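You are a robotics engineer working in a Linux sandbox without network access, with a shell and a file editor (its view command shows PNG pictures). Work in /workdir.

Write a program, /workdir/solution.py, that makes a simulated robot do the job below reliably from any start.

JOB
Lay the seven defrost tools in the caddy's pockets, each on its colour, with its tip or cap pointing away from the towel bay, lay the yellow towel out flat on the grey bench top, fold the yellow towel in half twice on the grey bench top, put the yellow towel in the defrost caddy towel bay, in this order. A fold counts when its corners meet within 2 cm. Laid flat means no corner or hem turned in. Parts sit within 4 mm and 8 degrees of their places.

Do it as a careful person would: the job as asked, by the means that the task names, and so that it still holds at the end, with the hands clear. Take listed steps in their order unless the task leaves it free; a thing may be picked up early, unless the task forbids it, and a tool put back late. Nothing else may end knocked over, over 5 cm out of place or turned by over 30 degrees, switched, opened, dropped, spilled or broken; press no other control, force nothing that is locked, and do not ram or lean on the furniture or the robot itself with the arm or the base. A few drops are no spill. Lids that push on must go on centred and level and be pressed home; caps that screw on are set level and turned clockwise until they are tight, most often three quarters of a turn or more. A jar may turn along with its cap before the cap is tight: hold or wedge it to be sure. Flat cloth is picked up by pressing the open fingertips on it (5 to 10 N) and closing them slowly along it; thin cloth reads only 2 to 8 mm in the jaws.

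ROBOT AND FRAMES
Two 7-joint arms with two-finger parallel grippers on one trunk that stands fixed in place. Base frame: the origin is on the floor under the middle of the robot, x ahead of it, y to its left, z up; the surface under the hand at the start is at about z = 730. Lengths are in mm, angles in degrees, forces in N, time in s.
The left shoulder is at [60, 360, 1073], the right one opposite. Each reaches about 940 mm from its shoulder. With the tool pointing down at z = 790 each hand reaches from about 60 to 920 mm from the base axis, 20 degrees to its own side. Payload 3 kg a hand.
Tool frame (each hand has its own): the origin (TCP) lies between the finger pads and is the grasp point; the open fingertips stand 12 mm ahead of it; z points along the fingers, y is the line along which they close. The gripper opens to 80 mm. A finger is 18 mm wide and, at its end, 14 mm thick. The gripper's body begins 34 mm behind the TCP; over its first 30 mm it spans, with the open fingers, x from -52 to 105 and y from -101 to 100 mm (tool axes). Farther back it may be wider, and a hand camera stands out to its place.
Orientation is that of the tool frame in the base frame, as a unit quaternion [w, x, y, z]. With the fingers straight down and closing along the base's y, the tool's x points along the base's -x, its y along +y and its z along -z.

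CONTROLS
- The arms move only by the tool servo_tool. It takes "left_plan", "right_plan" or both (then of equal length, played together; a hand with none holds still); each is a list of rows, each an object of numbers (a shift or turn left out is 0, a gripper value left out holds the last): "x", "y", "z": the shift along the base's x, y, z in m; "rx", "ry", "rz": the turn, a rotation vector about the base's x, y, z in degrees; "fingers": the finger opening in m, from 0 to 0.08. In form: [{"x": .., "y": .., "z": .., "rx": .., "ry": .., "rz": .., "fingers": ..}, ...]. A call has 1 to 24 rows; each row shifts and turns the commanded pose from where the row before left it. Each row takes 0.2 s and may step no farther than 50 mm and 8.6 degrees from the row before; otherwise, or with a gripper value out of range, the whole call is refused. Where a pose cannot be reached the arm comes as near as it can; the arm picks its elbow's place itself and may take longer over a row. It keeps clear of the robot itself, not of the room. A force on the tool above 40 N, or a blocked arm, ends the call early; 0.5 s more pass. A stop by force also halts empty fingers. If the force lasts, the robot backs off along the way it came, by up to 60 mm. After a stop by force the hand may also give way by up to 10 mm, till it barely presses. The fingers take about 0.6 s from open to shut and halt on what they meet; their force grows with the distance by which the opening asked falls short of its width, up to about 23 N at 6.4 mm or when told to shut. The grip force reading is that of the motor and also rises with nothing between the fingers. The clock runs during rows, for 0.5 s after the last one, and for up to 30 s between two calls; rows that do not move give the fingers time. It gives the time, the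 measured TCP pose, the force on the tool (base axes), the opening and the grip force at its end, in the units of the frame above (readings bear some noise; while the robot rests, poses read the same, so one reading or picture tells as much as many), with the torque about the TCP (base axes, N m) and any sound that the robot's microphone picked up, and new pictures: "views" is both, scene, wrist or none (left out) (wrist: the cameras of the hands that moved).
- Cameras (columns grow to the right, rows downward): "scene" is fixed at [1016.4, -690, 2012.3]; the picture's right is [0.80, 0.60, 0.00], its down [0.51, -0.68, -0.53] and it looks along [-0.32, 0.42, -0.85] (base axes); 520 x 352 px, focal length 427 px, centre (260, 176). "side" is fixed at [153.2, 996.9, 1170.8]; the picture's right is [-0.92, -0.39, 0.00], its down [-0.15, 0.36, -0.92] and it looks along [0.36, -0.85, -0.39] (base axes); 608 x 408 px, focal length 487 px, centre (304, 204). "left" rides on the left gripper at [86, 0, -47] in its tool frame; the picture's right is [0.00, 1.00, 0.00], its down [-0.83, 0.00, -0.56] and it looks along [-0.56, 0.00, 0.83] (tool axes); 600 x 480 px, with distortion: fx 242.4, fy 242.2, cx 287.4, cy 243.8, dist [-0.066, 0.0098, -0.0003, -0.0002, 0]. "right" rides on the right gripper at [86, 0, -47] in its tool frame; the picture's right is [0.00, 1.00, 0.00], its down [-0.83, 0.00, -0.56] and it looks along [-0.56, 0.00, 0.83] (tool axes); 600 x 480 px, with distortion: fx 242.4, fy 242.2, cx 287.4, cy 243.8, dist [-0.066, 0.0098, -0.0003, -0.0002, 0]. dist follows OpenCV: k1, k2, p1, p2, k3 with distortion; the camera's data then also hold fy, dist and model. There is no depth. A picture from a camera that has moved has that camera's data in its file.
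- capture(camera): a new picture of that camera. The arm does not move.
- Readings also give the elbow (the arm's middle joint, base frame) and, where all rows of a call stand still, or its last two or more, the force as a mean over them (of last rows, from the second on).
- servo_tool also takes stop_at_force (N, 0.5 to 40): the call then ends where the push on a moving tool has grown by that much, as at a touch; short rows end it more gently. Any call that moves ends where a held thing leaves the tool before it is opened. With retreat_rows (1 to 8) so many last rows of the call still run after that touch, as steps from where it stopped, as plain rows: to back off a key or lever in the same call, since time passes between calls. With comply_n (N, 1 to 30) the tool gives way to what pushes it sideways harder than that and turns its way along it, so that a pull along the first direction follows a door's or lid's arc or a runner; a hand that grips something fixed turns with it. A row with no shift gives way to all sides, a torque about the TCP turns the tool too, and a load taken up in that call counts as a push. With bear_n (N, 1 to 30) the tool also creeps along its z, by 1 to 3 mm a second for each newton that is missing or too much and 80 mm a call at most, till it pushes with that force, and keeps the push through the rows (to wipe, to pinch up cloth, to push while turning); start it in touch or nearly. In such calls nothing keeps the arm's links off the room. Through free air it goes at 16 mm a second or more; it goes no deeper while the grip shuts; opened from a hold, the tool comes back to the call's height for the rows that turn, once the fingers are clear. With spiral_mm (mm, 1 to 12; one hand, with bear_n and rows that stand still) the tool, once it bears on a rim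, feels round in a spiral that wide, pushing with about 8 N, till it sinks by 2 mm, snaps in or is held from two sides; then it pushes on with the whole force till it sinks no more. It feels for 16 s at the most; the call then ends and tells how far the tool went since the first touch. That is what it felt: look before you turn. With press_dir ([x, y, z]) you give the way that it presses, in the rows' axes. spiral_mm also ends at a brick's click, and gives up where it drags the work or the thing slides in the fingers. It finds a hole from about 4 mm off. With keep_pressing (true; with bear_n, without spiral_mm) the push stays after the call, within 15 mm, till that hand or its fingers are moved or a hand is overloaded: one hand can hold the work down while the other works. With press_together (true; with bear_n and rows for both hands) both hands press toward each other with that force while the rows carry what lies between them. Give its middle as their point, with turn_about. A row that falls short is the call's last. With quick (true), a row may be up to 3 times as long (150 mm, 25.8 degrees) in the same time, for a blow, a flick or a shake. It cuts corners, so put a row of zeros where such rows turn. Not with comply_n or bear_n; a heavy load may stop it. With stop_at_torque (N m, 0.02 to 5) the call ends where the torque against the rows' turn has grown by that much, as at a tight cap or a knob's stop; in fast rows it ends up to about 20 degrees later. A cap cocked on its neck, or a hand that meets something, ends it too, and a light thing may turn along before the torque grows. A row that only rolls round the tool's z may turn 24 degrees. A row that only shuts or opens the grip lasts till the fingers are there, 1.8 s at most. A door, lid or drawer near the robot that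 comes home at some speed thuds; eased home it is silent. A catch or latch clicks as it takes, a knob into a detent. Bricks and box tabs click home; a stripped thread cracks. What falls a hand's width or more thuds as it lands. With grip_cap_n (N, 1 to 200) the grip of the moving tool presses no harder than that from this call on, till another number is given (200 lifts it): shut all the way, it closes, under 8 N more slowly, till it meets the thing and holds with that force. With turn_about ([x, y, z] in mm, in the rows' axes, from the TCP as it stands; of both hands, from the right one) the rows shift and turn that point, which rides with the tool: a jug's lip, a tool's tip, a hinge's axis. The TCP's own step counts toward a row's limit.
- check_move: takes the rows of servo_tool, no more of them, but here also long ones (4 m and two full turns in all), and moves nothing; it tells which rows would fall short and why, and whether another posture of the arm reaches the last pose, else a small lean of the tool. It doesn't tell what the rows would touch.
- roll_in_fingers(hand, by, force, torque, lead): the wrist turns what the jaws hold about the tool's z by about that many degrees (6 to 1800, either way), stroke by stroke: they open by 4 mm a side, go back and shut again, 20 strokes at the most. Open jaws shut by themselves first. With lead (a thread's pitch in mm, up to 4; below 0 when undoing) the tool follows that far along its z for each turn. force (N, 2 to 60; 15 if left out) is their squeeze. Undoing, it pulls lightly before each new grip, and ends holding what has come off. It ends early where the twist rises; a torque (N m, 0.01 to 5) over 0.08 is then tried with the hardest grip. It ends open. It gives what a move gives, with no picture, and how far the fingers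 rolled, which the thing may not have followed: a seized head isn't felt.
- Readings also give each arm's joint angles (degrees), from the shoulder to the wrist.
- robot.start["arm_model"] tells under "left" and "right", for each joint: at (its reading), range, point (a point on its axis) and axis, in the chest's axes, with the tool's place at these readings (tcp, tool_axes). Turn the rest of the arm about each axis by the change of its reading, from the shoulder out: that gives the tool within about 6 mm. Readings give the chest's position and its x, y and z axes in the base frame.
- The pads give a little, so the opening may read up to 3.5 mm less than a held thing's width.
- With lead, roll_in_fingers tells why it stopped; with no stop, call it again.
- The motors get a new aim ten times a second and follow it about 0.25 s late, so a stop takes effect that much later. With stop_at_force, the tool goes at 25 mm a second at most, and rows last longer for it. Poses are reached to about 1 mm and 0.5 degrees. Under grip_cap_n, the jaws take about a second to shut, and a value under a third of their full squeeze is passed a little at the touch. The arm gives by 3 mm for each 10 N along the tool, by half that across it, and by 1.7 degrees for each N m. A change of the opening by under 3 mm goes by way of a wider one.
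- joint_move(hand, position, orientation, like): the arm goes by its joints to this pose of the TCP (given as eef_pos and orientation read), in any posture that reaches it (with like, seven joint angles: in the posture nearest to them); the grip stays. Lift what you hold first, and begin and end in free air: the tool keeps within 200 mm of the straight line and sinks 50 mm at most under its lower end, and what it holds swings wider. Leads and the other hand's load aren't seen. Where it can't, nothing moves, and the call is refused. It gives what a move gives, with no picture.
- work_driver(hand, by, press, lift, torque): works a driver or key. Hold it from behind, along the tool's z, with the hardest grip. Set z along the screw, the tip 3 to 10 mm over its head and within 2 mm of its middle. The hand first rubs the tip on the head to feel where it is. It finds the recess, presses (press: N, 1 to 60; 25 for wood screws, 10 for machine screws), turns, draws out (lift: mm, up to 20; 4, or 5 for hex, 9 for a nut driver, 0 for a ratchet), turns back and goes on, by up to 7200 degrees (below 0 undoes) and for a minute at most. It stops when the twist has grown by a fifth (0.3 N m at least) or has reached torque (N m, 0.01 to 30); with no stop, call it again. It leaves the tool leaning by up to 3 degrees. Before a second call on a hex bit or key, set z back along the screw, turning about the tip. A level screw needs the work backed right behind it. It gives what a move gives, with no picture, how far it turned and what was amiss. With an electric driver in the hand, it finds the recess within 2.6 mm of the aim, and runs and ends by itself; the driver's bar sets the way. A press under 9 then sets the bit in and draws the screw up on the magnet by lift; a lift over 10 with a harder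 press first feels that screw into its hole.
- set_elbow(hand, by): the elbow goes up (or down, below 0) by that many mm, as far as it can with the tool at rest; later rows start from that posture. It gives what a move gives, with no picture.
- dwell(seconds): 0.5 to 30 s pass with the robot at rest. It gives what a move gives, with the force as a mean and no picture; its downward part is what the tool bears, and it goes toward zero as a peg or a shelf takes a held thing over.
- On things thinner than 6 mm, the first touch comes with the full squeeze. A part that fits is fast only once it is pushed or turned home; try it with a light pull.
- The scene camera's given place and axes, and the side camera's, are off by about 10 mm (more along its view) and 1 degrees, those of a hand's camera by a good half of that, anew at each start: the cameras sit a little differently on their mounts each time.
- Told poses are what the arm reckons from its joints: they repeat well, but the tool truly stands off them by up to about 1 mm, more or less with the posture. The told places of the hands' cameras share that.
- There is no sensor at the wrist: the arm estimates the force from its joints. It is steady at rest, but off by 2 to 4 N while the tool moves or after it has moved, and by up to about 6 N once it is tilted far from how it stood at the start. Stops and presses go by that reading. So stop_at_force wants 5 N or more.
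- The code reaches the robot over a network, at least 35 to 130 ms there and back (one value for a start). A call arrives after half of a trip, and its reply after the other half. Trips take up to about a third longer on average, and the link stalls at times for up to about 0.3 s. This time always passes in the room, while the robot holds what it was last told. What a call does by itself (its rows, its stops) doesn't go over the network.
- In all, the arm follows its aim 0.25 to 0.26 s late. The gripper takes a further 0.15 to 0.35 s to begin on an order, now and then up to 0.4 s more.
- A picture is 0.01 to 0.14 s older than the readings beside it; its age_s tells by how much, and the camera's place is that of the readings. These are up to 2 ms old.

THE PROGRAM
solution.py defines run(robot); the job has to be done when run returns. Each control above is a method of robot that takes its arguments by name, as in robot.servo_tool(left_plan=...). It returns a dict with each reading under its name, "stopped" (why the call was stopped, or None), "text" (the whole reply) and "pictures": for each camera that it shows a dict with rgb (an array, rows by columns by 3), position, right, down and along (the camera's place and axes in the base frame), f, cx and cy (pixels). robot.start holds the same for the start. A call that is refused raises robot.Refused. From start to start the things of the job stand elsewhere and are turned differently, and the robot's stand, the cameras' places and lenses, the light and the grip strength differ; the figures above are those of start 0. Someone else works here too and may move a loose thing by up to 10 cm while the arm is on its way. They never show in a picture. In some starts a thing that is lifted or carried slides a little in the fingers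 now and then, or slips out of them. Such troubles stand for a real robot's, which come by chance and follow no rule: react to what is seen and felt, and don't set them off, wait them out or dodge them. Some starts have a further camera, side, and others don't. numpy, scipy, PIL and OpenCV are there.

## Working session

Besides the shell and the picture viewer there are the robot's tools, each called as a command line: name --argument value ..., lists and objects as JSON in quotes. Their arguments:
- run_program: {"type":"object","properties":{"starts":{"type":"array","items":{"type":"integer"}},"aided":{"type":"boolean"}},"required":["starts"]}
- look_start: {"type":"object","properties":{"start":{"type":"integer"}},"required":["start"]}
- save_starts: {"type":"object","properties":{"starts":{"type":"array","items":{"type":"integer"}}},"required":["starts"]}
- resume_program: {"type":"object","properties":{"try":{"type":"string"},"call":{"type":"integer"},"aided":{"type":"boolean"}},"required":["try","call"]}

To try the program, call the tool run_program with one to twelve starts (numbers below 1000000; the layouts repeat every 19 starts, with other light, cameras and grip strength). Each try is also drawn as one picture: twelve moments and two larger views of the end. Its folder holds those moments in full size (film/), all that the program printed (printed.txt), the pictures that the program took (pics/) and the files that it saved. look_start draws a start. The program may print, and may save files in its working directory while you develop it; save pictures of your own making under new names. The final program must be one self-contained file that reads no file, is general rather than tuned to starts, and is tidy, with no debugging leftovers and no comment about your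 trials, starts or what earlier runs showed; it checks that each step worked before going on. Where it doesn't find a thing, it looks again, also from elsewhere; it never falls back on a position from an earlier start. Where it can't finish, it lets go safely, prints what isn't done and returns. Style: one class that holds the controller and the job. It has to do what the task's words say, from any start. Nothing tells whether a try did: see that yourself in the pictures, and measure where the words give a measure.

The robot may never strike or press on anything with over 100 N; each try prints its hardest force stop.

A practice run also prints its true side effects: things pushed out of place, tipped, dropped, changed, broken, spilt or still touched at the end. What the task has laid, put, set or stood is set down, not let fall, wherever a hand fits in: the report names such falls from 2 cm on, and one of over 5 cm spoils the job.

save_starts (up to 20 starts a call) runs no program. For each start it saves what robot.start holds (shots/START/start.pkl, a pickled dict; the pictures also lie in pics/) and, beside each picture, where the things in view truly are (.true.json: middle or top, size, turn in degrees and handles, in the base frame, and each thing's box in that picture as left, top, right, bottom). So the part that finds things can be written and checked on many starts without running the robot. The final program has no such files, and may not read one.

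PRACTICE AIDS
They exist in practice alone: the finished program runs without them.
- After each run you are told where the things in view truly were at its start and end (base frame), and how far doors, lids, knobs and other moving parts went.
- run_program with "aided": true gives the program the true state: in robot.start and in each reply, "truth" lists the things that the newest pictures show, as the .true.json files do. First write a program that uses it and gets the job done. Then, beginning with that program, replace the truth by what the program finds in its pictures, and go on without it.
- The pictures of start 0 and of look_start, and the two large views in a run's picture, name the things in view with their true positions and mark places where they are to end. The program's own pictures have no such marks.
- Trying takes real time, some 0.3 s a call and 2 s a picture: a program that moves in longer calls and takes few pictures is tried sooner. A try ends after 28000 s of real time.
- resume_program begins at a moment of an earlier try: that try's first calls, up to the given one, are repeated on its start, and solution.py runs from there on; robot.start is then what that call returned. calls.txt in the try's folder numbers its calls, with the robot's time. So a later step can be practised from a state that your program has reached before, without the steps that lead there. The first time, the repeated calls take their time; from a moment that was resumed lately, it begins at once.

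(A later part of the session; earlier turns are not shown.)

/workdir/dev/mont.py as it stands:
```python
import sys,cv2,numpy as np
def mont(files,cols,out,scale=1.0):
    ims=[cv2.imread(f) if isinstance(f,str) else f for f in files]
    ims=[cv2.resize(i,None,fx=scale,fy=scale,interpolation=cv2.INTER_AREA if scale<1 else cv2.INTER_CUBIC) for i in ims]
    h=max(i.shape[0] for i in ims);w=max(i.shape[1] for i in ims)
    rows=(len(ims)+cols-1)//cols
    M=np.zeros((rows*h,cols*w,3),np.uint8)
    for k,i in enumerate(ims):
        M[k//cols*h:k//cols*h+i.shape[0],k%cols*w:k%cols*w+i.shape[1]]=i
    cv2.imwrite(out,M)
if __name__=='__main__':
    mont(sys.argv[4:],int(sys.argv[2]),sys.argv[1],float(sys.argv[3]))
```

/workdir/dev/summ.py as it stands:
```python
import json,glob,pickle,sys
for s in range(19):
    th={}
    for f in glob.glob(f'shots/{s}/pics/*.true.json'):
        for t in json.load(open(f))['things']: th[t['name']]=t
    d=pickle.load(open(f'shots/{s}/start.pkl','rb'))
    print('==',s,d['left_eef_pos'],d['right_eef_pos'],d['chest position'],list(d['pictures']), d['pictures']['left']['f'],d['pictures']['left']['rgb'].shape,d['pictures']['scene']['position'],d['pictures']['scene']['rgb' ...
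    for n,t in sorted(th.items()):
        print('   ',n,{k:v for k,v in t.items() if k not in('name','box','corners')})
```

View /workdir/dev/m1.png

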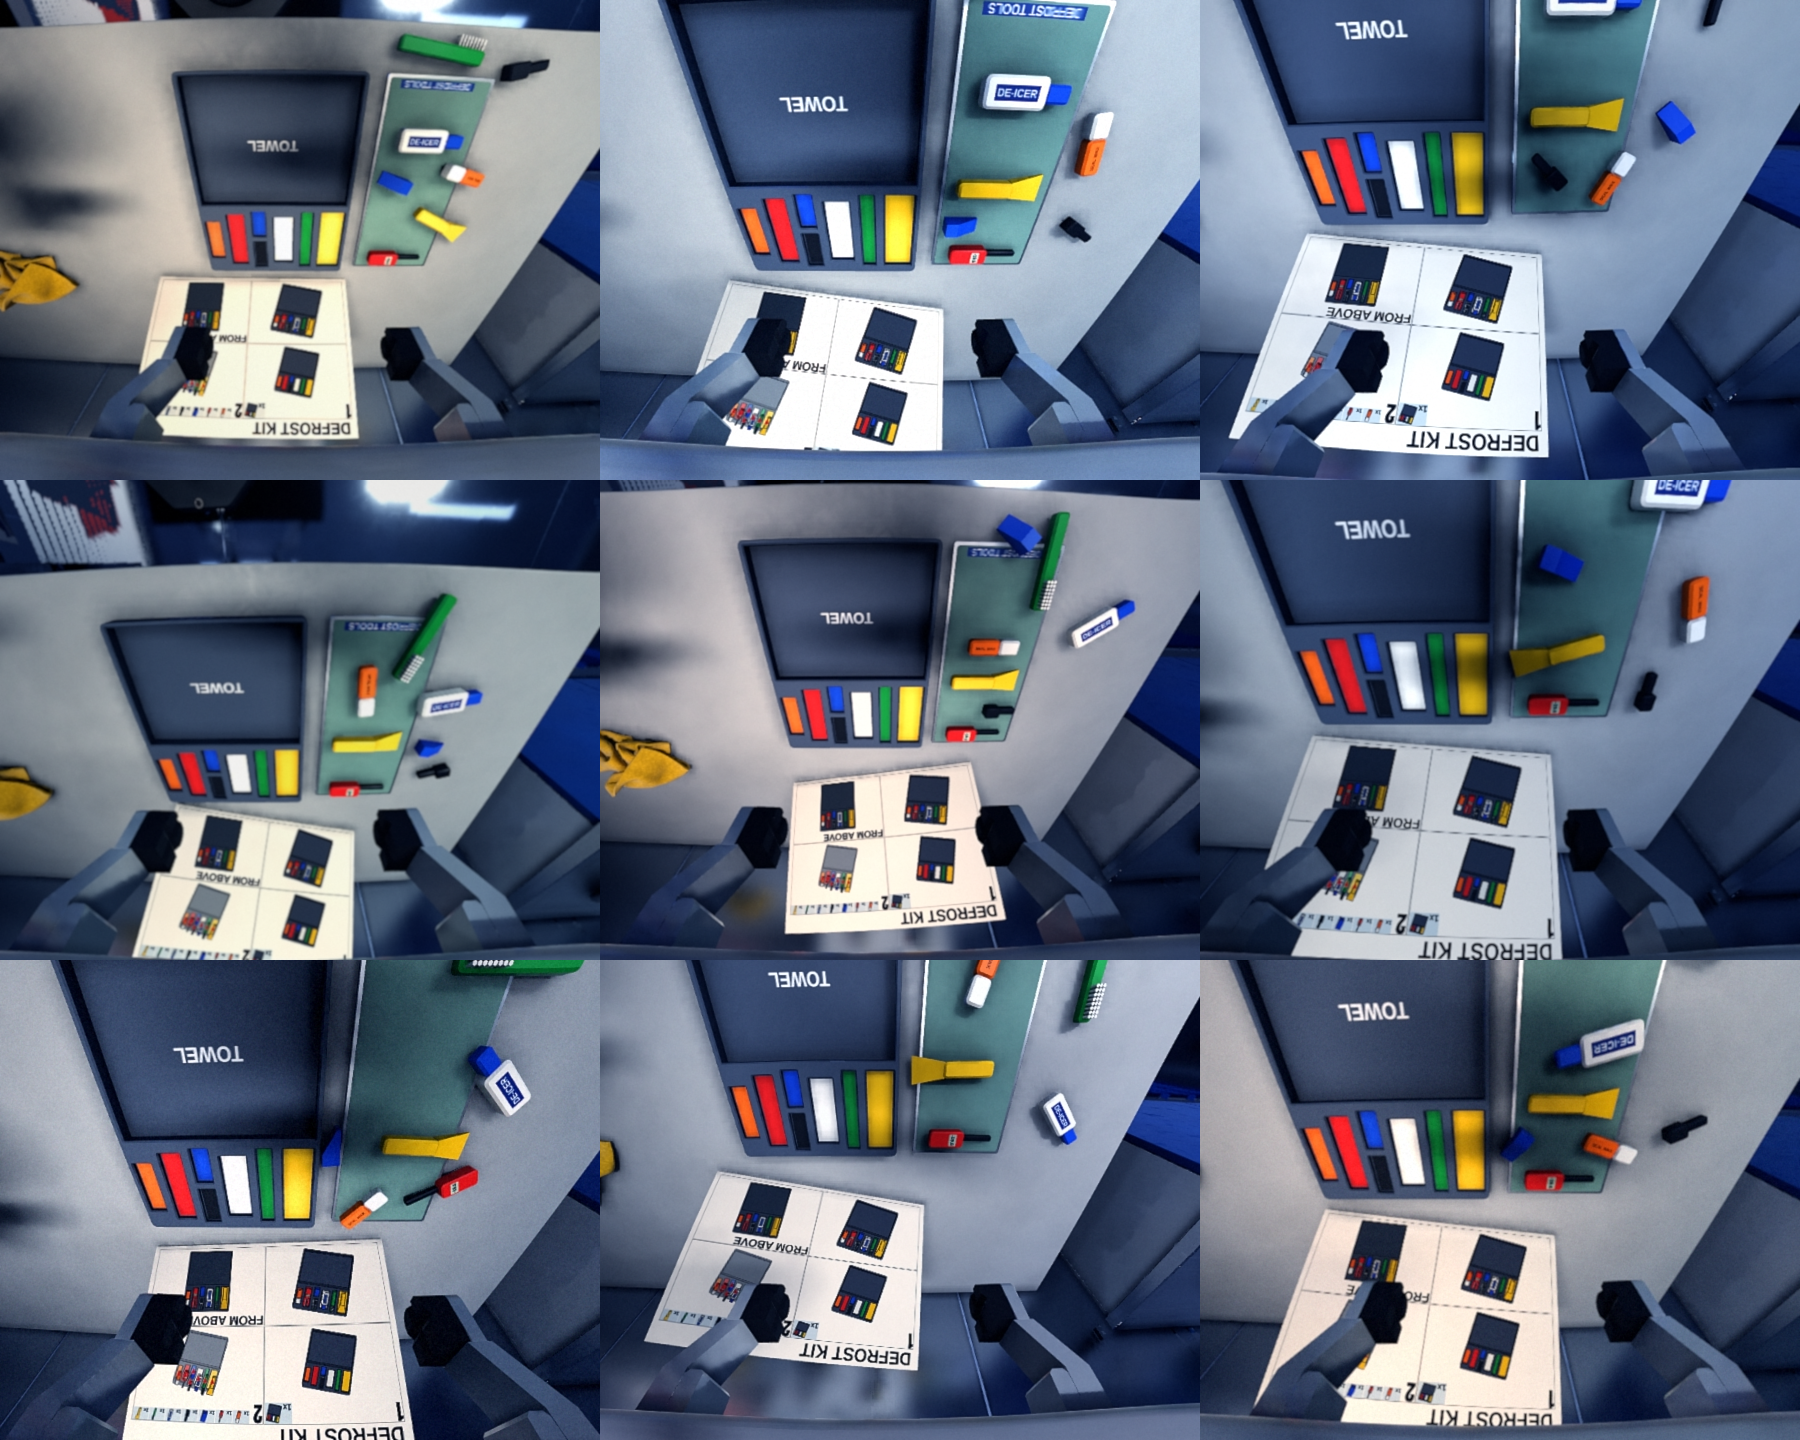

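View /workdir/dev/m2.png

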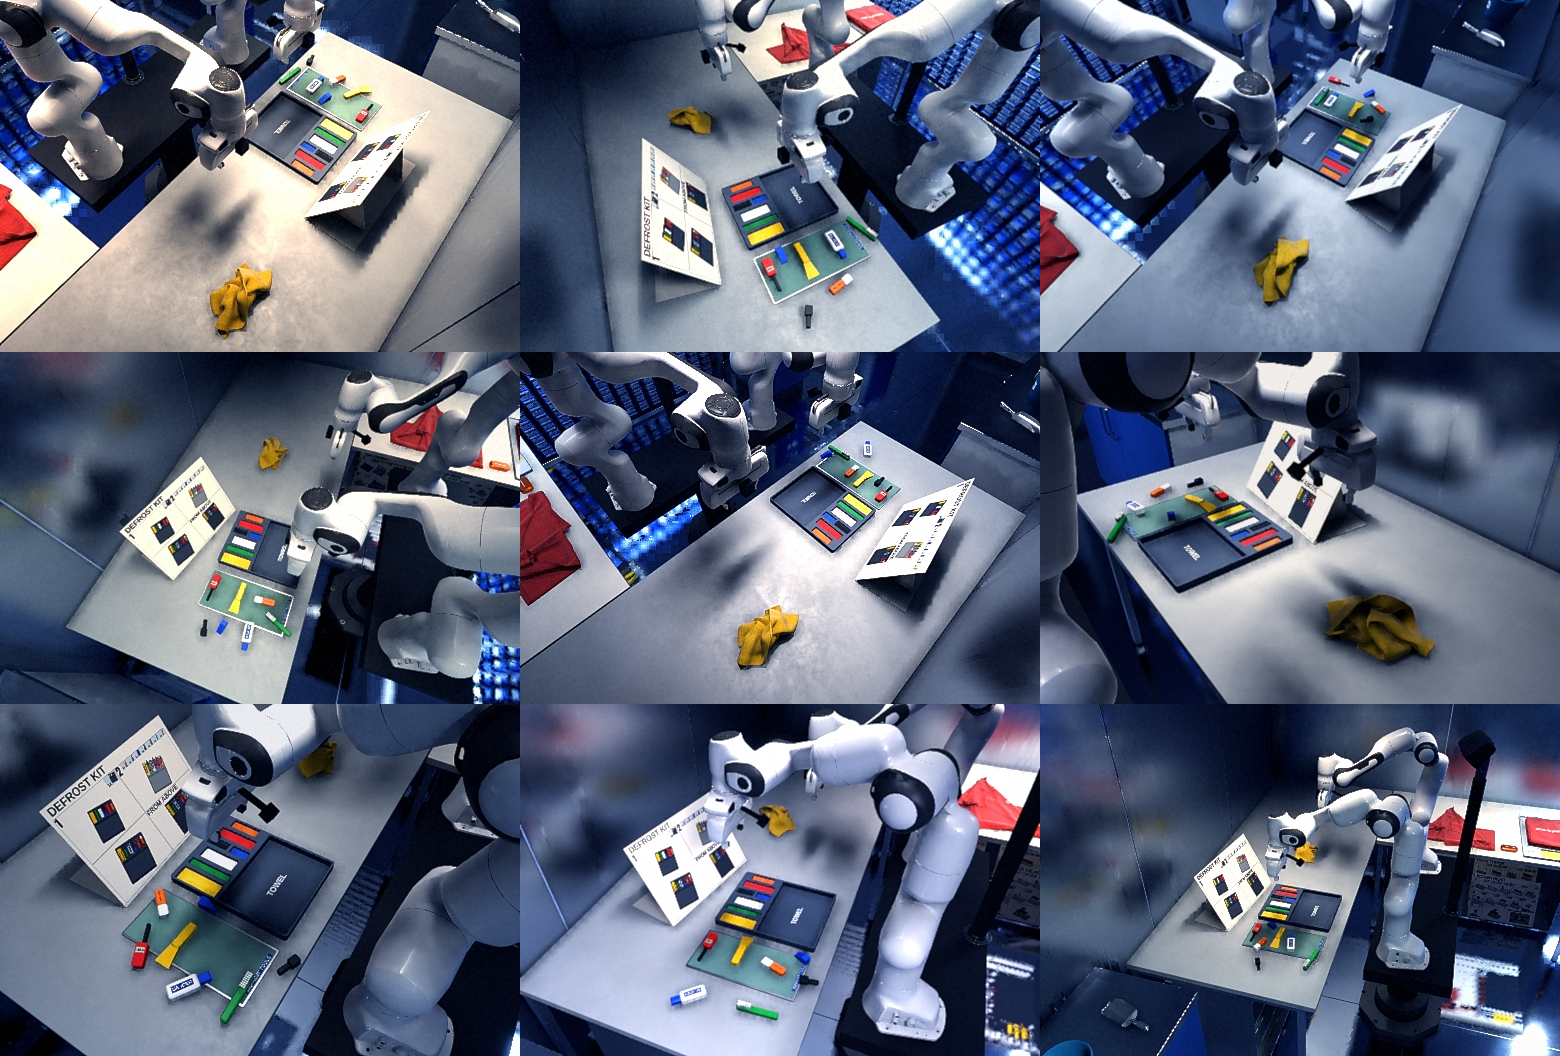

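```bash
cd /workdir; python3 dev/summ.py | sed -n '106,150p' | cut -c1-170; python3 dev/summ.py | grep -v "'tilt': [0-9]," | grep -E "tilt|==" | cut -c1-150 | awk '/==/{s=$2;next}{print s,$0}'
cat > dev/lib.py <<'E'
import numpy as np, time, pickle
from scipy.spatial.transform import Rotation as Rot
DOWN=np.diag([-1.,1.,-1.])
def rz(a): return Rot.from_euler('z',a,degrees=True).as_matrix()
def ry(a): return Rot.from_euler('y',a,degrees=True).as_matrix()
def rx(a): return Rot.from_euler('x',a,degrees=True).as_matrix()
def q2R(q): return Rot.from_quat([q[1],q[2],q[3],q[0]]).as_matrix()
def R2q(R):
    q=Rot.from_matrix(R).as_quat(); return [q[3],q[0],q[1],q[2]]
def hand(yaw=0,pitch=0,roll=0): return rz(yaw)@ry(pitch)@rx(roll)@DOWN
class Ctl:
    def __init__(s,robot):
        s.r=robot; s.last=robot.start; s.log=[]
    def pos(s,h): return np.array(s.last[h+'_eef_pos'])
    def rot(s,h): return q2R(s.last[h+'_orientation'])
    def rows(s,h,p,R,step=45.,n=None,fingers=None,p0=None,R0=None):
        p0=s.pos(h) if p0 is None else p0; R0=s.rot(h) if R0 is None else R0
        d=np.array(p,float)-p0; w=Rot.from_matrix((R0 if R is None else R)@R0.T).as_rotvec(degrees=True)
        if n is None: n=max(1,int(np.ceil(max(np.linalg.norm(d)/step,np.linalg.norm(w)/8.4))))
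        row=dict(x=d[0]/n/1e3,y=d[1]/n/1e3,z=d[2]/n/1e3,rx=w[0]/n,ry=w[1]/n,rz=w[2]/n)
        row={k:float(v) for k,v in row.items()}
        if fingers is not None: row['fingers']=fingers/1e3
        return [dict(row) for _ in range(n)]
    def servo(s,**kw):
        t=time.time(); s.last=s.r.servo_tool(**kw); s.dt=time.time()-t
        if s.last['stopped']: print('STOPPED',s.last['stopped'])
        return s.last
    def move(s,h,p,R=None,step=45.,fingers=None,views=None,**kw):
        rows=s.rows(h,p,R,step,fingers=fingers)
        while rows:
            k=dict(kw)
            if views and len(rows)<=24: k['views']=views
            s.servo(**{h+'_plan':rows[:24]},**k); rows=rows[24:]
            if s.last['stopped']: break
        return s.last
    def grip(s,h,w,n=1,**kw):
        return s.servo(**{h+'_plan':[dict(fingers=w/1e3)]*n},**kw)
    def snap(s,cam,tag=''):
        t=time.time(); r=s.r.capture(camera=cam)
        d=dict(r['pictures'][cam]); d['tag']=tag; d['cam']=cam; d['truth']=r.get('truth')
        for k in ('left','right'):
            for f in ('_eef_pos','_orientation','_opening','_joint angles'):
                d[k+f]=r.get(k+f,s.last.get(k+f))
        s.log.append(d); print('snap',len(s.log)-1,cam,tag,'%.1fs'%(time.time()-t))
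        return d
    def save(s,name='log.pkl'): pickle.dump(s.log,open(name,'wb'))
    def lookat(s,h,target,dist,yaw=0,pitch=0,roll=0):
        R=hand(yaw,pitch,roll); al=R@np.array([-.5625,0,.8268]); c=np.array(target,float)-al*dist
        return s.move(h,c-R@np.array([86,0,-47.]),R)
E
cat > solution.py <<'E'
import sys,os,time
print(os.getcwd(),os.listdir('.'),__file__,os.cpu_count())
sys.path.insert(0,'/workdir/dev')
from lib import *
def run(robot):
    c=Ctl(robot); t0=time.time()
    print([m for m in dir(robot) if not m.startswith('_')])
    c.move('left',[600,170,950],hand(0,0)); print(c.dt,c.last['text'])
    d=c.snap('left','caddy'); 
    c.move('left',[660,170,860],hand(0,0)); print(c.dt,c.last['time'],c.pos('left'))
    c.snap('left','caddy2')
    c.move('left',[660,170,860],hand(0,25)); print(c.dt,c.last['time'],c.pos('left'))
    c.snap('left','caddy3')
    c.move('left',[720,170,920],hand(0,-30)); print(c.dt,c.last['time'],c.pos('left'))
    c.snap('left','leaflet')
    c.move('right',[720,-425,1000],hand(0,30)); print(c.dt,c.last['time'],c.pos('right'))
    c.snap('right','towel')
    c.move('right',[720,-425,880],hand(0,20)); print(c.dt,c.last['time'],c.pos('right'))
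    c.snap('right','towel')
    c.save(); print(time.time()-t0)
E
```

```text
    seal brush {'centre': [393.0, 513.0, 745.0], 'size': [18.0, 120.0, 30.0], 'yaw': -85.0, 'tilt': 0, 'foot_top_z': [730.0, 760.0]}
    seal wax stick {'centre': [404.0, 361.0, 748.0], 'size': [24.0, 80.0, 20.0], 'yaw': -105.0, 'tilt': 0, 'foot_top_z': [738.0, 758.0]}
    tool board {'centre': [485.0, 365.0, 734.0], 'size': [160.0, 350.0, 8.0], 'yaw': -90.0, 'tilt': 0, 'foot_top_z': [730.0, 738.0]}
    yellow towel {'centre': [686.0, -401.0, 758.0], 'top_z': 818.0, 'own_corners': [[587.0, -367.0, 736.0], [700.0, -411.0, 733.0], [789.0, -485.0, 733.0], [613.0, -383.0
== 8 [583.2, 308.0, 1029.5] [534.1, -277.9, 1063.3] [-0.1, -0.1, 1072.9] ['scene', 'right', 'left', 'side'] 242.4 (480, 600, 3) [  -8.4 1925.5 2215. ] (352, 520, 3)
    de-icer spray {'centre': [500.0, 432.0, 749.0], 'size': [34.0, 100.0, 22.0], 'yaw': -163.0, 'tilt': 0, 'foot_top_z': [738.0, 760.0]}
    defrost caddy {'centre': [535.0, 170.0, 742.0], 'size': [270.0, 350.0, 24.0], 'yaw': -90.0, 'tilt': 0, 'foot_top_z': [730.0, 754.0]}
    defrost caddy towel bay {'top': [463.0, 170.0, 734.0], 'size': [252.0, 190.0], 'yaw': -90.0}
    door wedge {'centre': [624.0, 343.0, 750.0], 'size': [22.0, 50.0, 24.0], 'yaw': -123.0, 'tilt': 0, 'foot_top_z': [738.0, 762.0]}
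    drain bung {'centre': [595.0, 590.0, 741.0], 'size': [22.0, 60.0, 22.0], 'yaw': 27.0, 'tilt': 0, 'foot_top_z': [730.0, 752.0]}
    frost scraper {'centre': [565.0, 415.0, 748.0], 'size': [40.0, 120.0, 20.0], 'yaw': 0.0, 'tilt': 0, 'foot_top_z': [738.0, 758.0]}
    grey bench top {'top': [725.0, -275.0, 730.0], 'size': [2010.0, 830.0], 'yaw': -90.0}
    leaflet {'centre': [868.0, 207.0, 863.0], 'size': [420.0, 193.0, 265.0], 'yaw': -98.0, 'tilt': 0, 'foot_top_z': [730.0, 995.0]}
    probe thermometer {'centre': [678.0, 415.0, 748.0], 'size': [28.0, 110.0, 20.0], 'yaw': 0.0, 'tilt': 0, 'foot_top_z': [738.0, 758.0]}
    seal brush {'centre': [386.0, 506.0, 751.0], 'size': [18.0, 120.0, 30.0], 'yaw': -13.0, 'tilt': 6, 'foot_top_z': [730.0, 773.0]}
    seal wax stick {'centre': [626.0, 479.0, 748.0], 'size': [24.0, 80.0, 20.0], 'yaw': -17.0, 'tilt': 0, 'foot_top_z': [738.0, 758.0]}
    tool board {'centre': [535.0, 415.0, 734.0], 'size': [160.0, 350.0, 8.0], 'yaw': -90.0, 'tilt': 0, 'foot_top_z': [730.0, 738.0]}
    yellow towel {'centre': [657.0, -306.0, 758.0], 'top_z': 826.0, 'own_corners': [[586.0, -230.0, 735.0], [666.0, -329.0, 733.0], [730.0, -408.0, 733.0], [592.0, -263.0
== 9 [555.9, 277.6, 1093.5] [635.2, -147.2, 1093.7] [0.0, 0.0, 1072.9] ['scene', 'right', 'left', 'side'] 242.4 (480, 600, 3) [-230.  1260.5 2013.4] (352, 520, 3)
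    de-icer spray {'centre': [445.0, 479.0, 749.0], 'size': [34.0, 100.0, 22.0], 'yaw': -35.0, 'tilt': 0, 'foot_top_z': [738.0, 760.0]}
    defrost caddy {'centre': [585.0, 220.0, 742.0], 'size': [270.0, 350.0, 24.0], 'yaw': -90.0, 'tilt': 0, 'foot_top_z': [730.0, 754.0]}
    defrost caddy towel bay {'top': [513.0, 220.0, 734.0], 'size': [252.0, 190.0], 'yaw': -90.0}
    door wedge {'centre': [679.0, 449.0, 750.0], 'size': [22.0, 50.0, 24.0], 'yaw': -138.0, 'tilt': 0, 'foot_top_z': [738.0, 762.0]}
    drain bung {'centre': [443.0, 604.0, 741.0], 'size': [22.0, 60.0, 22.0], 'yaw': 157.0, 'tilt': 0, 'foot_top_z': [730.0, 752.0]}
    frost scraper {'centre': [613.0, 471.0, 748.0], 'size': [40.0, 120.0, 20.0], 'yaw': -3.0, 'tilt': 0, 'foot_top_z': [738.0, 758.0]}
    grey bench top {'top': [775.0, -225.0, 730.0], 'size': [2010.0, 830.0], 'yaw': -90.0}
    probe thermometer {'centre': [742.0, 433.0, 748.0], 'size': [28.0, 110.0, 20.0], 'yaw': 169.0, 'tilt': 0, 'foot_top_z': [738.0, 758.0]}
    seal brush {'centre': [580.0, 626.0, 745.0], 'size': [18.0, 120.0, 30.0], 'yaw': 118.0, 'tilt': 0, 'foot_top_z': [730.0, 760.0]}
    seal wax stick {'centre': [701.0, 593.0, 740.0], 'size': [24.0, 80.0, 20.0], 'yaw': -108.0, 'tilt': 0, 'foot_top_z': [730.0, 750.0]}
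    tool board {'centre': [583.0, 472.0, 734.0], 'size': [160.0, 350.0, 8.0], 'yaw': -93.0, 'tilt': 0, 'foot_top_z': [730.0, 738.0]}
    yellow towel {'centre': [806.0, -319.0, 758.0], 'top_z': 826.0, 'own_corners': [[748.0, -231.0, 736.0], [811.0, -344.0, 733.0], [863.0, -434.0, 733.0], [748.0, -268.0
== 10 [339.6, 673.2, 1020.0] [594.5, -172.2, 1073.3] [-0.1, 0.0, 1073.1] ['scene', 'right', 'left', 'side'] 242.4 (480, 600, 3) [1063.1  743.5 1626.2] (352, 520, 3)
    de-icer spray {'centre': [392.0, 539.0, 741.0], 'size': [34.0, 100.0, 22.0], 'yaw': 1.0, 'tilt': 0, 'foot_top_z': [730.0, 752.0]}
    defrost caddy towel bay {'top': [513.0, 220.0, 734.0], 'size': [252.0, 190.0], 'yaw': -90.0}
    door wedge {'centre': [675.0, 420.0, 750.0], 'size': [22.0, 50.0, 24.0], 'yaw': 0.0, 'tilt': 0, 'foot_top_z': [738.0, 762.0]}
    drain bung {'centre': [736.0, 508.0, 749.0], 'size': [22.0, 60.0, 22.0], 'yaw': -57.0, 'tilt': 0, 'foot_top_z': [738.0, 760.0]}
    frost scraper {'centre': [615.0, 465.0, 748.0], 'size': [40.0, 120.0, 20.0], 'yaw': 0.0, 'tilt': 0, 'foot_top_z': [738.0, 758.0]}
    grey bench top {'top': [775.0, -225.0, 730.0], 'size': [2010.0, 830.0], 'yaw': -90.0}
    probe thermometer {'centre': [623.0, 636.0, 740.0], 'size': [28.0, 110.0, 20.0], 'yaw': -71.0, 'tilt': 0, 'foot_top_z': [730.0, 750.0]}
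    seal brush {'centre': [415.0, 431.0, 753.0], 'size': [18.0, 120.0, 30.0], 'yaw': -100.0, 'tilt': 0, 'foot_top_z': [738.0, 768.0]}
    seal wax stick {'centre': [558.0, 476.0, 748.0], 'size': [24.0, 80.0, 20.0], 'yaw': -14.0, 'tilt': 0, 'foot_top_z': [738.0, 758.0]}
    tool board {'centre': [585.0, 465.0, 734.0], 'size': [160.0, 350.0, 8.0], 'yaw': -90.0, 'tilt': 0, 'foot_top_z': [730.0, 738.0]}
    yellow towel {'centre': [723.0, -322.0, 758.0], 'top_z': 825.0, 'own_corners': [[658.0, -241.0, 736.0], [730.0, -347.0, 733.0], [787.0, -434.0, 733.0], [662.0, -278.0
== 11 [484.0, 175.1, 1028.8] [615.2, -257.6, 1104.3] [-0.1, 0.1, 1073.1] ['scene', 'right', 'left', 'side'] 242.4 (480, 600, 3) [ 289.   841.9 2066.9] (352, 520, 3)
    de-icer spray {'centre': [580.0, 412.0, 749.0], 'size': [34.0, 100.0, 22.0], 'yaw': -31.0, 'tilt': 0, 'foot_top_z': [738.0, 760.0]}
0     seal brush {'centre': [326.0, 402.0, 739.0], 'size': [18.0, 120.0, 30.0], 'yaw': 167.0, 'tilt': 90, 'foot_top_z': [730.0, 748.0]}
0     seal wax stick {'centre': [502.0, 492.0, 748.0], 'size': [24.0, 80.0, 20.0], 'yaw': 165.0, 'tilt': 12, 'foot_top_z': [729.0, 766.0]}
4     door wedge {'centre': [450.0, 406.0, 747.0], 'size': [22.0, 50.0, 24.0], 'yaw': 141.0, 'tilt': 13, 'foot_top_z': [730.0, 764.0]}
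6     door wedge {'centre': [524.0, 320.0, 741.0], 'size': [22.0, 50.0, 24.0], 'yaw': 142.0, 'tilt': 90, 'foot_top_z': [730.0, 752.0]}
11     seal wax stick {'centre': [527.0, 509.0, 743.0], 'size': [24.0, 80.0, 20.0], 'yaw': -96.0, 'tilt': 26, 'foot_top_z': [729.0, 757.0]}
14     seal brush {'centre': [323.0, 454.0, 739.0], 'size': [18.0, 120.0, 30.0], 'yaw': -9.0, 'tilt': 90, 'foot_top_z': [730.0, 748.0]}
15     de-icer spray {'centre': [450.0, 423.0, 745.0], 'size': [34.0, 100.0, 22.0], 'yaw': 173.0, 'tilt': 18, 'foot_top_z': [729.0, 762.0]}
16     door wedge {'centre': [508.0, 520.0, 745.0], 'size': [22.0, 50.0, 24.0], 'yaw': 44.0, 'tilt': 24, 'foot_top_z': [730.0, 761.0]}
17     drain bung {'centre': [569.0, 476.0, 740.0], 'size': [22.0, 60.0, 22.0], 'yaw': -18.0, 'tilt': 90, 'foot_top_z': [726.0, 755.0]}
17     probe thermometer {'centre': [726.0, 449.0, 746.0], 'size': [28.0, 110.0, 20.0], 'yaw': 110.0, 'tilt': 14, 'foot_top_z': [729.0, 763.0]}
```

run_program --starts '[0]' --aided true

```text
start 0: the program ran to its end; ended at 11 s after 12 calls; force stops 0; side effects: none; picture: runs/003_start0/film.png
truly, at the start (base frame, mm): frost scraper middle [599.0, 486.0, 748.0], turned -26.0 degrees; seal brush middle [326.0, 402.0, 739.0], turned 167.0 degrees; de-icer spray middle [448.0, 415.0, 749.0], turned 0.0 degrees; drain bung middle [346.0, 532.0, 741.0], turned 14.0 degrees; door wedge middle [517.0, 375.0, 750.0], turned 163.0 degrees; probe thermometer middle [678.0, 415.0, 748.0], turned 0.0 degrees; seal wax stick middle [502.0, 492.0, 748.0], turned 165.0 degrees; yellow towel middle [744.0, -425.0, 758.0], its own corners [[692.0, -334.0, 736.0], [745.0, -450.0, 733.0], [787.0, -548.0, 733.0], [691.0, -367.0, 760.0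]], 19% lying open; grey bench top top [725.0, -275.0, 730.0], turned -90.0 degrees; defrost caddy towel bay top [463.0, 170.0, 734.0], turned -90.0 degrees; defrost caddy middle [535.0, 170.0, 742.0], turned -90.0 degrees; tool board middle [535.0, 415.0, 734.0], turned -90.0 degrees
truly, at the end (base frame, mm): frost scraper middle [599.0, 486.0, 748.0], turned -26.0 degrees; seal brush middle [326.0, 402.0, 739.0], turned 167.0 degrees; de-icer spray middle [448.0, 415.0, 749.0], turned 0.0 degrees; drain bung middle [346.0, 532.0, 741.0], turned 14.0 degrees; door wedge middle [517.0, 375.0, 750.0], turned 163.0 degrees; probe thermometer middle [678.0, 415.0, 748.0], turned 0.0 degrees; seal wax stick middle [502.0, 492.0, 748.0], turned 165.0 degrees; yellow towel middle [744.0, -425.0, 758.0], its own corners [[692.0, -334.0, 736.0], [745.0, -450.0, 733.0], [787.0, -548.0, 733.0], [691.0, -367.0, 760.0]], 19% lying open; grey bench top top [725.0, -275.0, 730.0], turned -90.0 degrees; defrost caddy towel bay top [463.0, 170.0, 734.0], turned -90.0 degrees; leaflet middle [843.0, 115.0, 863.0], turned -90.0 degrees; defrost caddy middle [535.0, 170.0, 742.0], turned -90.0 degrees; tool board middle [535.0, 415.0, 734.0], turned -90.0 degrees
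/workdir/runs/003_start0 ['.link', 'solution.py', 'printed.txt', 'pics'] solution.py 2
['Refused', 'start']
1.6613953113555908 time: 1.6
left_eef_pos: [599.6, 169.5, 950.0]
left_orientation: [-0.001, 0.0, 1.0, 0.001]
left_contact_force: [-2.6, 1.0, 1.1]
left_ft_torque: [-0.07, -0.33, 0.06]
left_opening: 80.1
left_grasp_force: 0.0
left_joint angles: [11.3, 12.9, 8.3, 120.9, -2.6, 46.5, 21.2]
left_elbow: [205.1, 319.1, 1362.9]
right_eef_pos: [536.8, -192.8, 1030.8]
right_orientation: [0.001, -0.001, 1.0, 0.0]
right_contact_force: [0.4, -1.4, -0.1]
right_ft_torque: [0.29, 0.0, 0.05]
right_opening: 80.1
right_grasp_force: 0.0
right_joint angles: [14.2, -4.6, 5.1, 130.2, 0.5, 54.3, 18.9]
right_elbow: [112.9, -339.0, 1395.1]
left joints allow a turn about the tool's z of: [260.0, -100.0]
chest position: [-0.3, 0.0, 1073.1]
chest axes: [[1.0, 0.0, 0.0003], [0.0, 1.0, 0.0], [-0.0003, 0.0, 1.0]]
snap 0 left caddy 2.0s
1.424534559249878 2.8 [660.5 171.2 859.7]
snap 1 left caddy2 1.1s
1.2984991073608398 4.1 [659.3 169.1 860.9]
snap 2 left caddy3 1.2s
2.228060722351074 6.5 [721.  170.3 919.1]
snap 3 left leaflet 1.5s
2.408454656600952 9.3 [ 719.3 -424.2 1001.4]
snap 4 right towel 1.2s
1.8188624382019043 11.4 [ 720.1 -425.8  878.5]
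snap 5 right towel 1.1s
18.987473964691162
```

```bash
cd /workdir; ls -la runs/003_start0 runs/003_start0/pics runs/003_start0/film; cat runs/003_start0/calls.txt; python3 dev/mont.py dev/m1.png 3 1.0 runs/003_start0/pics/0{0[1-9],1?}_*.png
```

```text
runs/003_start0:
total 6172
drwxr-xr-x 4 agent agent    4096 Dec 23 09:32 .
drwxr-xr-x 4 agent agent    4096 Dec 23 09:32 ..
-rw-r--r-- 1 agent agent     215 Jan  1  1970 calls.txt
drwxr-xr-x 2 agent agent    4096 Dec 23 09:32 film
-rw-r--r-- 1 agent agent 1086836 Jan  1  1970 film.png
-rw-r--r-- 1 agent agent 5201662 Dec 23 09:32 log.pkl
drwxr-xr-x 2 agent agent    4096 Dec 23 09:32 pics
-rw-r--r-- 1 agent agent    1282 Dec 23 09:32 printed.txt
-rw-r--r-- 1 agent agent     955 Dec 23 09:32 solution.py

runs/003_start0/film:
total 3692
drwxr-xr-x 2 agent agent   4096 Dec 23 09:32 .
drwxr-xr-x 4 agent agent   4096 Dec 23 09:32 ..
-rw-r--r-- 1 agent agent 334564 Jan  1  1970 00_0s.png
-rw-r--r-- 1 agent agent 334564 Jan  1  1970 01_0s.png
-rw-r--r-- 1 agent agent 334564 Jan  1  1970 02_0s.png
-rw-r--r-- 1 agent agent 288041 Jan  1  1970 03_6s.png
-rw-r--r-- 1 agent agent 288041 Jan  1  1970 04_6s.png
-rw-r--r-- 1 agent agent 288041 Jan  1  1970 05_6s.png
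-rw-r--r-- 1 agent agent 288041 Jan  1  1970 06_6s.png
-rw-r--r-- 1 agent agent 288041 Jan  1  1970 07_6s.png
-rw-r--r-- 1 agent agent 288041 Jan  1  1970 08_6s.png
-rw-r--r-- 1 agent agent 336420 Jan  1  1970 09_11s.png
-rw-r--r-- 1 agent agent 336420 Jan  1  1970 10_11s.png
-rw-r--r-- 1 agent agent 336420 Jan  1  1970 11_11s.png

runs/003_start0/pics:
total 3628
drwxr-xr-x 2 agent agent   4096 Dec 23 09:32 .
drwxr-xr-x 4 agent agent   4096 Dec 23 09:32 ..
-rw-r--r-- 1 agent agent    273 Jan  1  1970 000_left.json
-rw-r--r-- 1 agent agent 358345 Jan  1  1970 000_left.png
-rw-r--r-- 1 agent agent    272 Jan  1  1970 000_right.json
-rw-r--r-- 1 agent agent 415882 Jan  1  1970 000_right.png
-rw-r--r-- 1 agent agent    197 Jan  1  1970 000_scene.json
-rw-r--r-- 1 agent agent 328406 Jan  1  1970 000_scene.png
-rw-r--r-- 1 agent agent    197 Jan  1  1970 000_side.json
-rw-r--r-- 1 agent agent 377897 Jan  1  1970 000_side.png
-rw-r--r-- 1 agent agent    267 Jan  1  1970 002_left.json
-rw-r--r-- 1 agent agent 356349 Jan  1  1970 002_left.png
-rw-r--r-- 1 agent agent    271 Jan  1  1970 004_left.json
-rw-r--r-- 1 agent agent 353465 Jan  1  1970 004_left.png
-rw-r--r-- 1 agent agent    273 Jan  1  1970 006_left.json
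-rw-r--r-- 1 agent agent 333595 Jan  1  1970 006_left.png
-rw-r--r-- 1 agent agent    271 Jan  1  1970 009_left.json
-rw-r--r-- 1 agent agent 353317 Jan  1  1970 009_left.png
-rw-r--r-- 1 agent agent    272 Jan  1  1970 011_right.json
-rw-r--r-- 1 agent agent 386042 Jan  1  1970 011_right.png
-rw-r--r-- 1 agent agent    270 Jan  1  1970 013_right.json
-rw-r--r-- 1 agent agent 380168 Jan  1  1970 013_right.png
1 1.6 s servo_tool
2 1.6 s capture
3 2.8 s servo_tool
4 2.9 s capture
5 4.1 s servo_tool
6 4.1 s capture
7 6.5 s servo_tool
8 6.5 s capture
9 9.3 s servo_tool
10 9.4 s capture
11 11.4 s servo_tool
12 11.4 s capture
```

View /workdir/dev/m1.png

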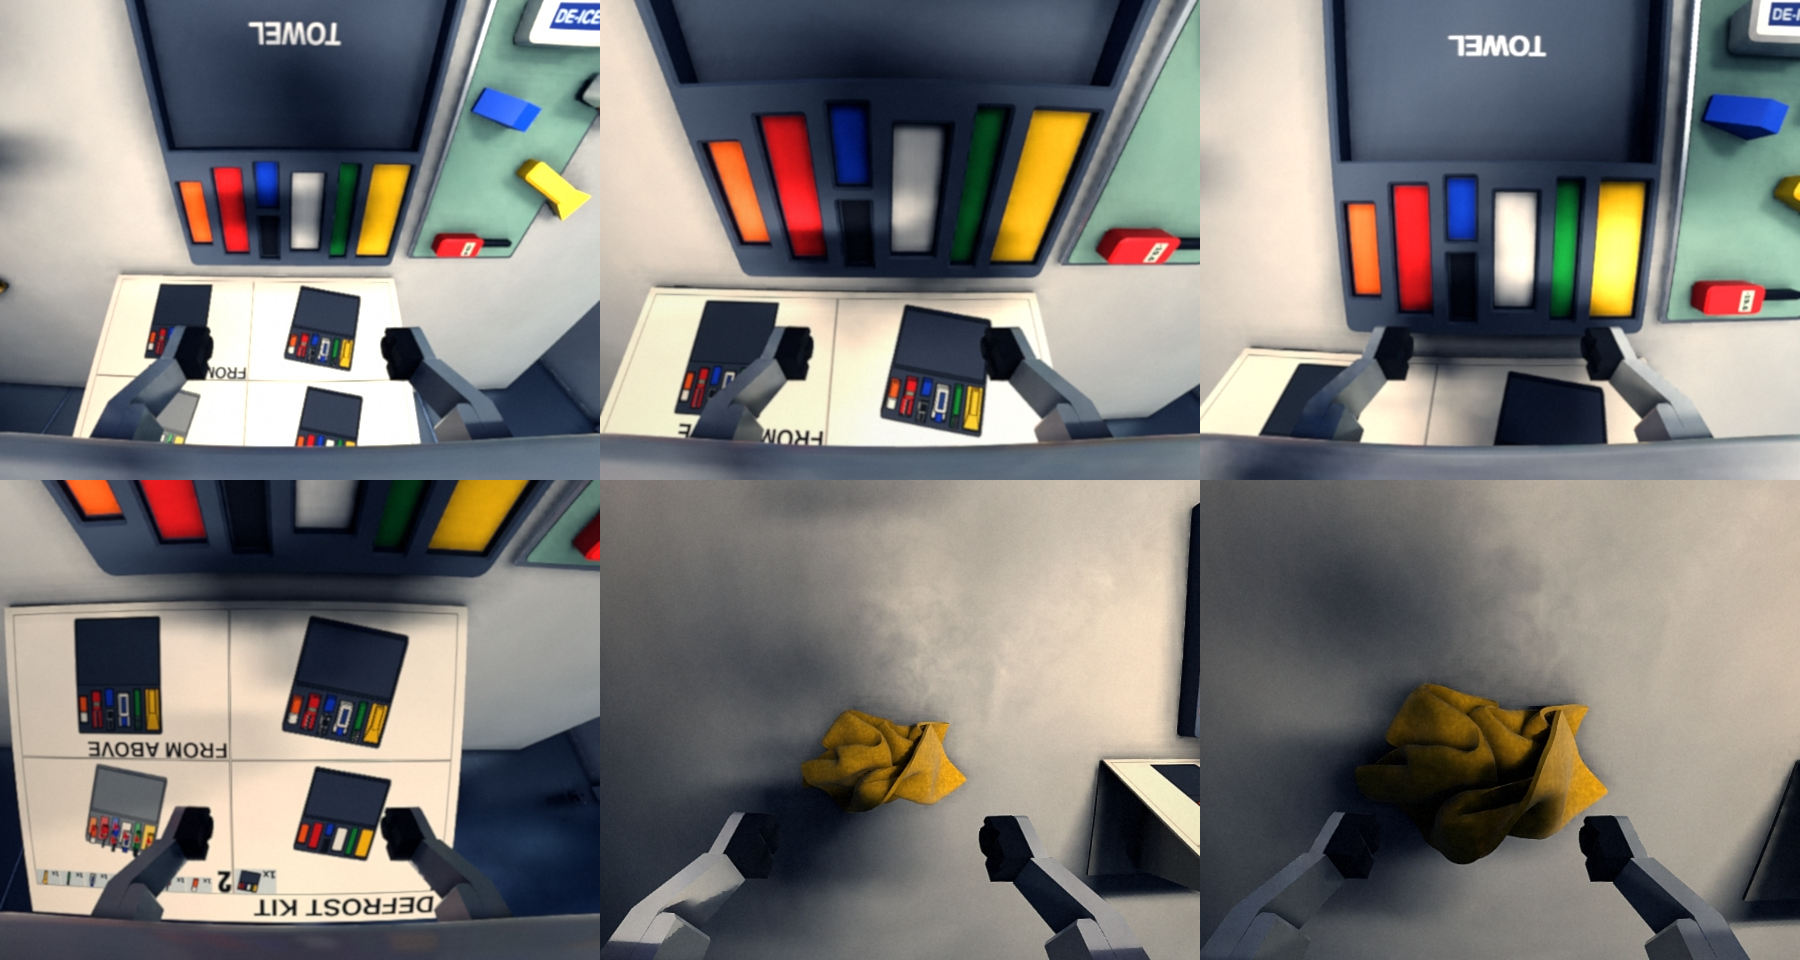

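View /workdir/runs/003_start0/film.png

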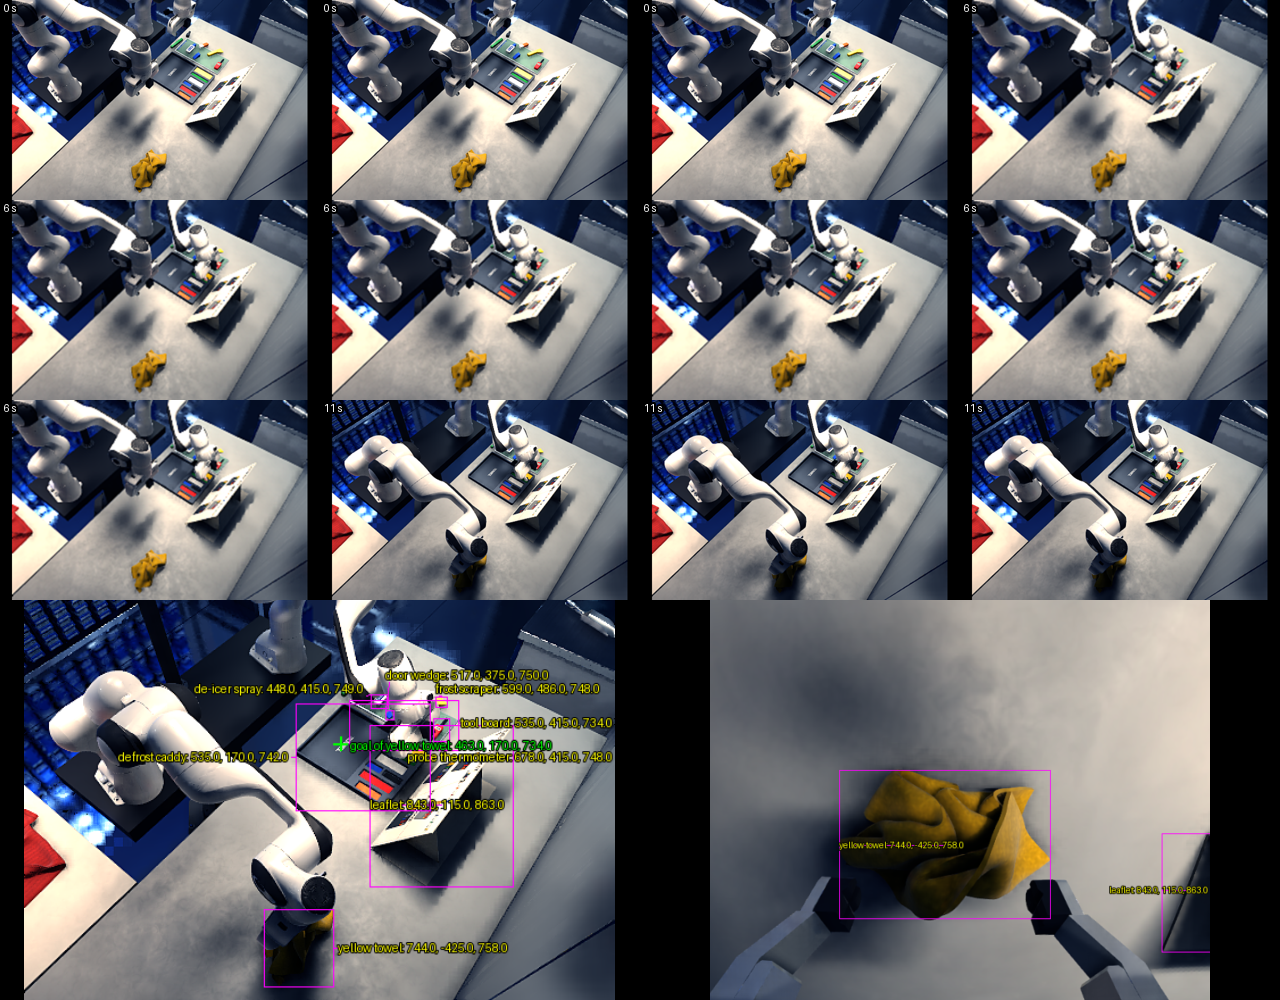

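```bash
cd /workdir; cat > solution.py <<'E'
import sys,os,time
sys.path.insert(0,'/workdir/dev')
from lib import *
def run(robot):
    c=Ctl(robot); t0=time.time()
    T={t['name']:t for t in robot.start['truth']}
    print(list(T))
    cad=np.array(T['defrost caddy']['centre'])
    c.move('left',[cad[0]+20,cad[1],1000],hand(0,25)); c.snap('left','caddy')
    for yaw,pitch,dx,dy,z in [(0,25,110,0,880),(0,0,60,0,830),(0,25,110,70,830),(0,25,110,-70,830),(60,10,60,0,860),(-60,10,60,0,860),(0,25,-70,0,880)]:
        c.move('left',[cad[0]+dx,cad[1]+dy,z],hand(yaw,pitch)); c.snap('left','caddy')
    c.move('left',[cad[0]+150,cad[1],900],hand(0,-25)); c.snap('left','leaflet')
    c.move('left',[cad[0]+165,cad[1]-100,850],hand(0,-25)); c.snap('left','leaflet')
    c.move('left',[cad[0],cad[1]+200,900],hand(0,0))
    for n in ['frost scraper','seal brush','de-icer spray','drain bung','door wedge','probe thermometer','seal wax stick']:
        p=np.array(T[n]['centre'])
        for yaw,pitch,dist in [(0,25,125),(0,-10,135),(70,-10,135),(-70,-10,135)]:
            c.lookat('left',p+[0,0,0],dist+15,yaw,pitch); c.snap('left',n)
    c.save(); print(time.time()-t0)
E
```

```text
(no output)
```

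run_program --starts '[1]' --aided true

```text
start 1: the program ran to its end; ended at 103 s after 77 calls; force stops 0; side effects: none; picture: runs/004_start1/film.png
truly, at the start (base frame, mm): frost scraper middle [565.0, 415.0, 748.0], turned 0.0 degrees; seal brush middle [334.0, 398.0, 748.0], turned 21.0 degrees; de-icer spray middle [448.0, 415.0, 749.0], turned 0.0 degrees; drain bung middle [637.0, 568.0, 741.0], turned -31.0 degrees; door wedge middle [625.0, 370.0, 750.0], turned 0.0 degrees; probe thermometer middle [678.0, 415.0, 748.0], turned 0.0 degrees; seal wax stick middle [503.0, 530.0, 740.0], turned 100.0 degrees; yellow towel middle [694.0, -405.0, 755.0], its own corners [[593.0, -375.0, 739.0], [705.0, -418.0, 733.0], [794.0, -495.0, 733.0], [617.0, -382.0, 749.0]], 22% lying open; grey bench top top [725.0, -275.0, 730.0], turned -90.0 degrees; defrost caddy towel bay top [463.0, 170.0, 734.0], turned -90.0 degrees; defrost caddy middle [535.0, 170.0, 742.0], turned -90.0 degrees; tool board middle [535.0, 415.0, 734.0], turned -90.0 degrees; leaflet middle [883.0, 150.0, 863.0], turned -101.0 degrees
truly, at the end (base frame, mm): frost scraper middle [565.0, 415.0, 748.0], turned 0.0 degrees; seal brush middle [334.0, 398.0, 748.0], turned 21.0 degrees; de-icer spray middle [448.0, 415.0, 749.0], turned 0.0 degrees; drain bung middle [637.0, 568.0, 741.0], turned -31.0 degrees; door wedge middle [625.0, 370.0, 750.0], turned 0.0 degrees; probe thermometer middle [678.0, 415.0, 748.0], turned 0.0 degrees; seal wax stick middle [503.0, 530.0, 740.0], turned 100.0 degrees; yellow towel middle [694.0, -405.0, 755.0], its own corners [[593.0, -375.0, 739.0], [705.0, -418.0, 733.0], [794.0, -495.0, 733.0], [617.0, -382.0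, 749.0]], 22% lying open; grey bench top top [725.0, -275.0, 730.0], turned -90.0 degrees; defrost caddy towel bay top [463.0, 170.0, 734.0], turned -90.0 degrees; tool board middle [535.0, 415.0, 734.0], turned -90.0 degrees; defrost caddy middle [535.0, 170.0, 742.0], turned -90.0 degrees
['frost scraper', 'seal brush', 'de-icer spray', 'drain bung', 'door wedge', 'probe thermometer', 'seal wax stick', 'yellow towel', 'grey bench top', 'defrost caddy towel bay', 'defrost caddy', 'tool board', 'leaflet']
snap 0 left caddy 1.3s
snap 1 left caddy 1.2s
snap 2 left caddy 1.3s
snap 3 left caddy 1.7s
snap 4 left caddy 1.1s
snap 5 left caddy 1.3s
snap 6 left caddy 1.6s
snap 7 left caddy 1.2s
snap 8 left leaflet 1.2s
snap 9 left leaflet 1.3s
snap 10 left frost scraper 1.3s
snap 11 left frost scraper 1.6s
snap 12 left frost scraper 2.1s
snap 13 left frost scraper 2.0s
snap 14 left seal brush 1.3s
snap 15 left seal brush 1.7s
snap 16 left seal brush 1.5s
snap 17 left seal brush 1.7s
snap 18 left de-icer spray 1.1s
snap 19 left de-icer spray 1.2s
snap 20 left de-icer spray 1.5s
snap 21 left de-icer spray 1.3s
snap 22 left drain bung 1.6s
snap 23 left drain bung 1.2s
snap 24 left drain bung 1.6s
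snap 25 left drain bung 1.2s
snap 26 left door wedge 1.4s
snap 27 left door wedge 1.1s
snap 28 left door wedge 1.2s
snap 29 left door wedge 1.5s
snap 30 left probe thermometer 1.2s
snap 31 left probe thermometer 1.2s
snap 32 left probe thermometer 1.5s
snap 33 left probe thermometer 1.1s
snap 34 left seal wax stick 1.4s
snap 35 left seal wax stick 1.1s
snap 36 left seal wax stick 1.2s
snap 37 left seal wax stick 1.4s
135.55062866210938
```

```bash
cd /workdir; cat > dev/show.py <<'E'
import sys,pickle,cv2,numpy as np
sys.path.insert(0,'/workdir/dev')
from mont import mont
L=pickle.load(open(sys.argv[1],'rb')); idx=eval(sys.argv[2]); cols=int(sys.argv[3]); sc=float(sys.argv[4])
crop=eval(sys.argv[5]) if len(sys.argv)>5 else None
ims=[]
for i in idx:
    if i>=len(L): continue
    im=np.ascontiguousarray(L[i]['rgb'][:,:,::-1])
    if crop: im=np.ascontiguousarray(im[crop[1]:crop[3],crop[0]:crop[2]])
    cv2.putText(im,f"{i} {L[i]['tag']}",(3,12),0,.4,(0,255,255),1)
    ims.append(im)
mont(ims,cols,'/workdir/dev/m1.png',sc)
E
python3 dev/show.py runs/004_start1/log.pkl "range(1,10)" 3 1; cp dev/m1.png dev/m2.png;  python3 dev/show.py runs/004_start1/log.pkl "range(10,38)" 4 1.5 "(140,140,440,340)"
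```

```text
(no output)
```

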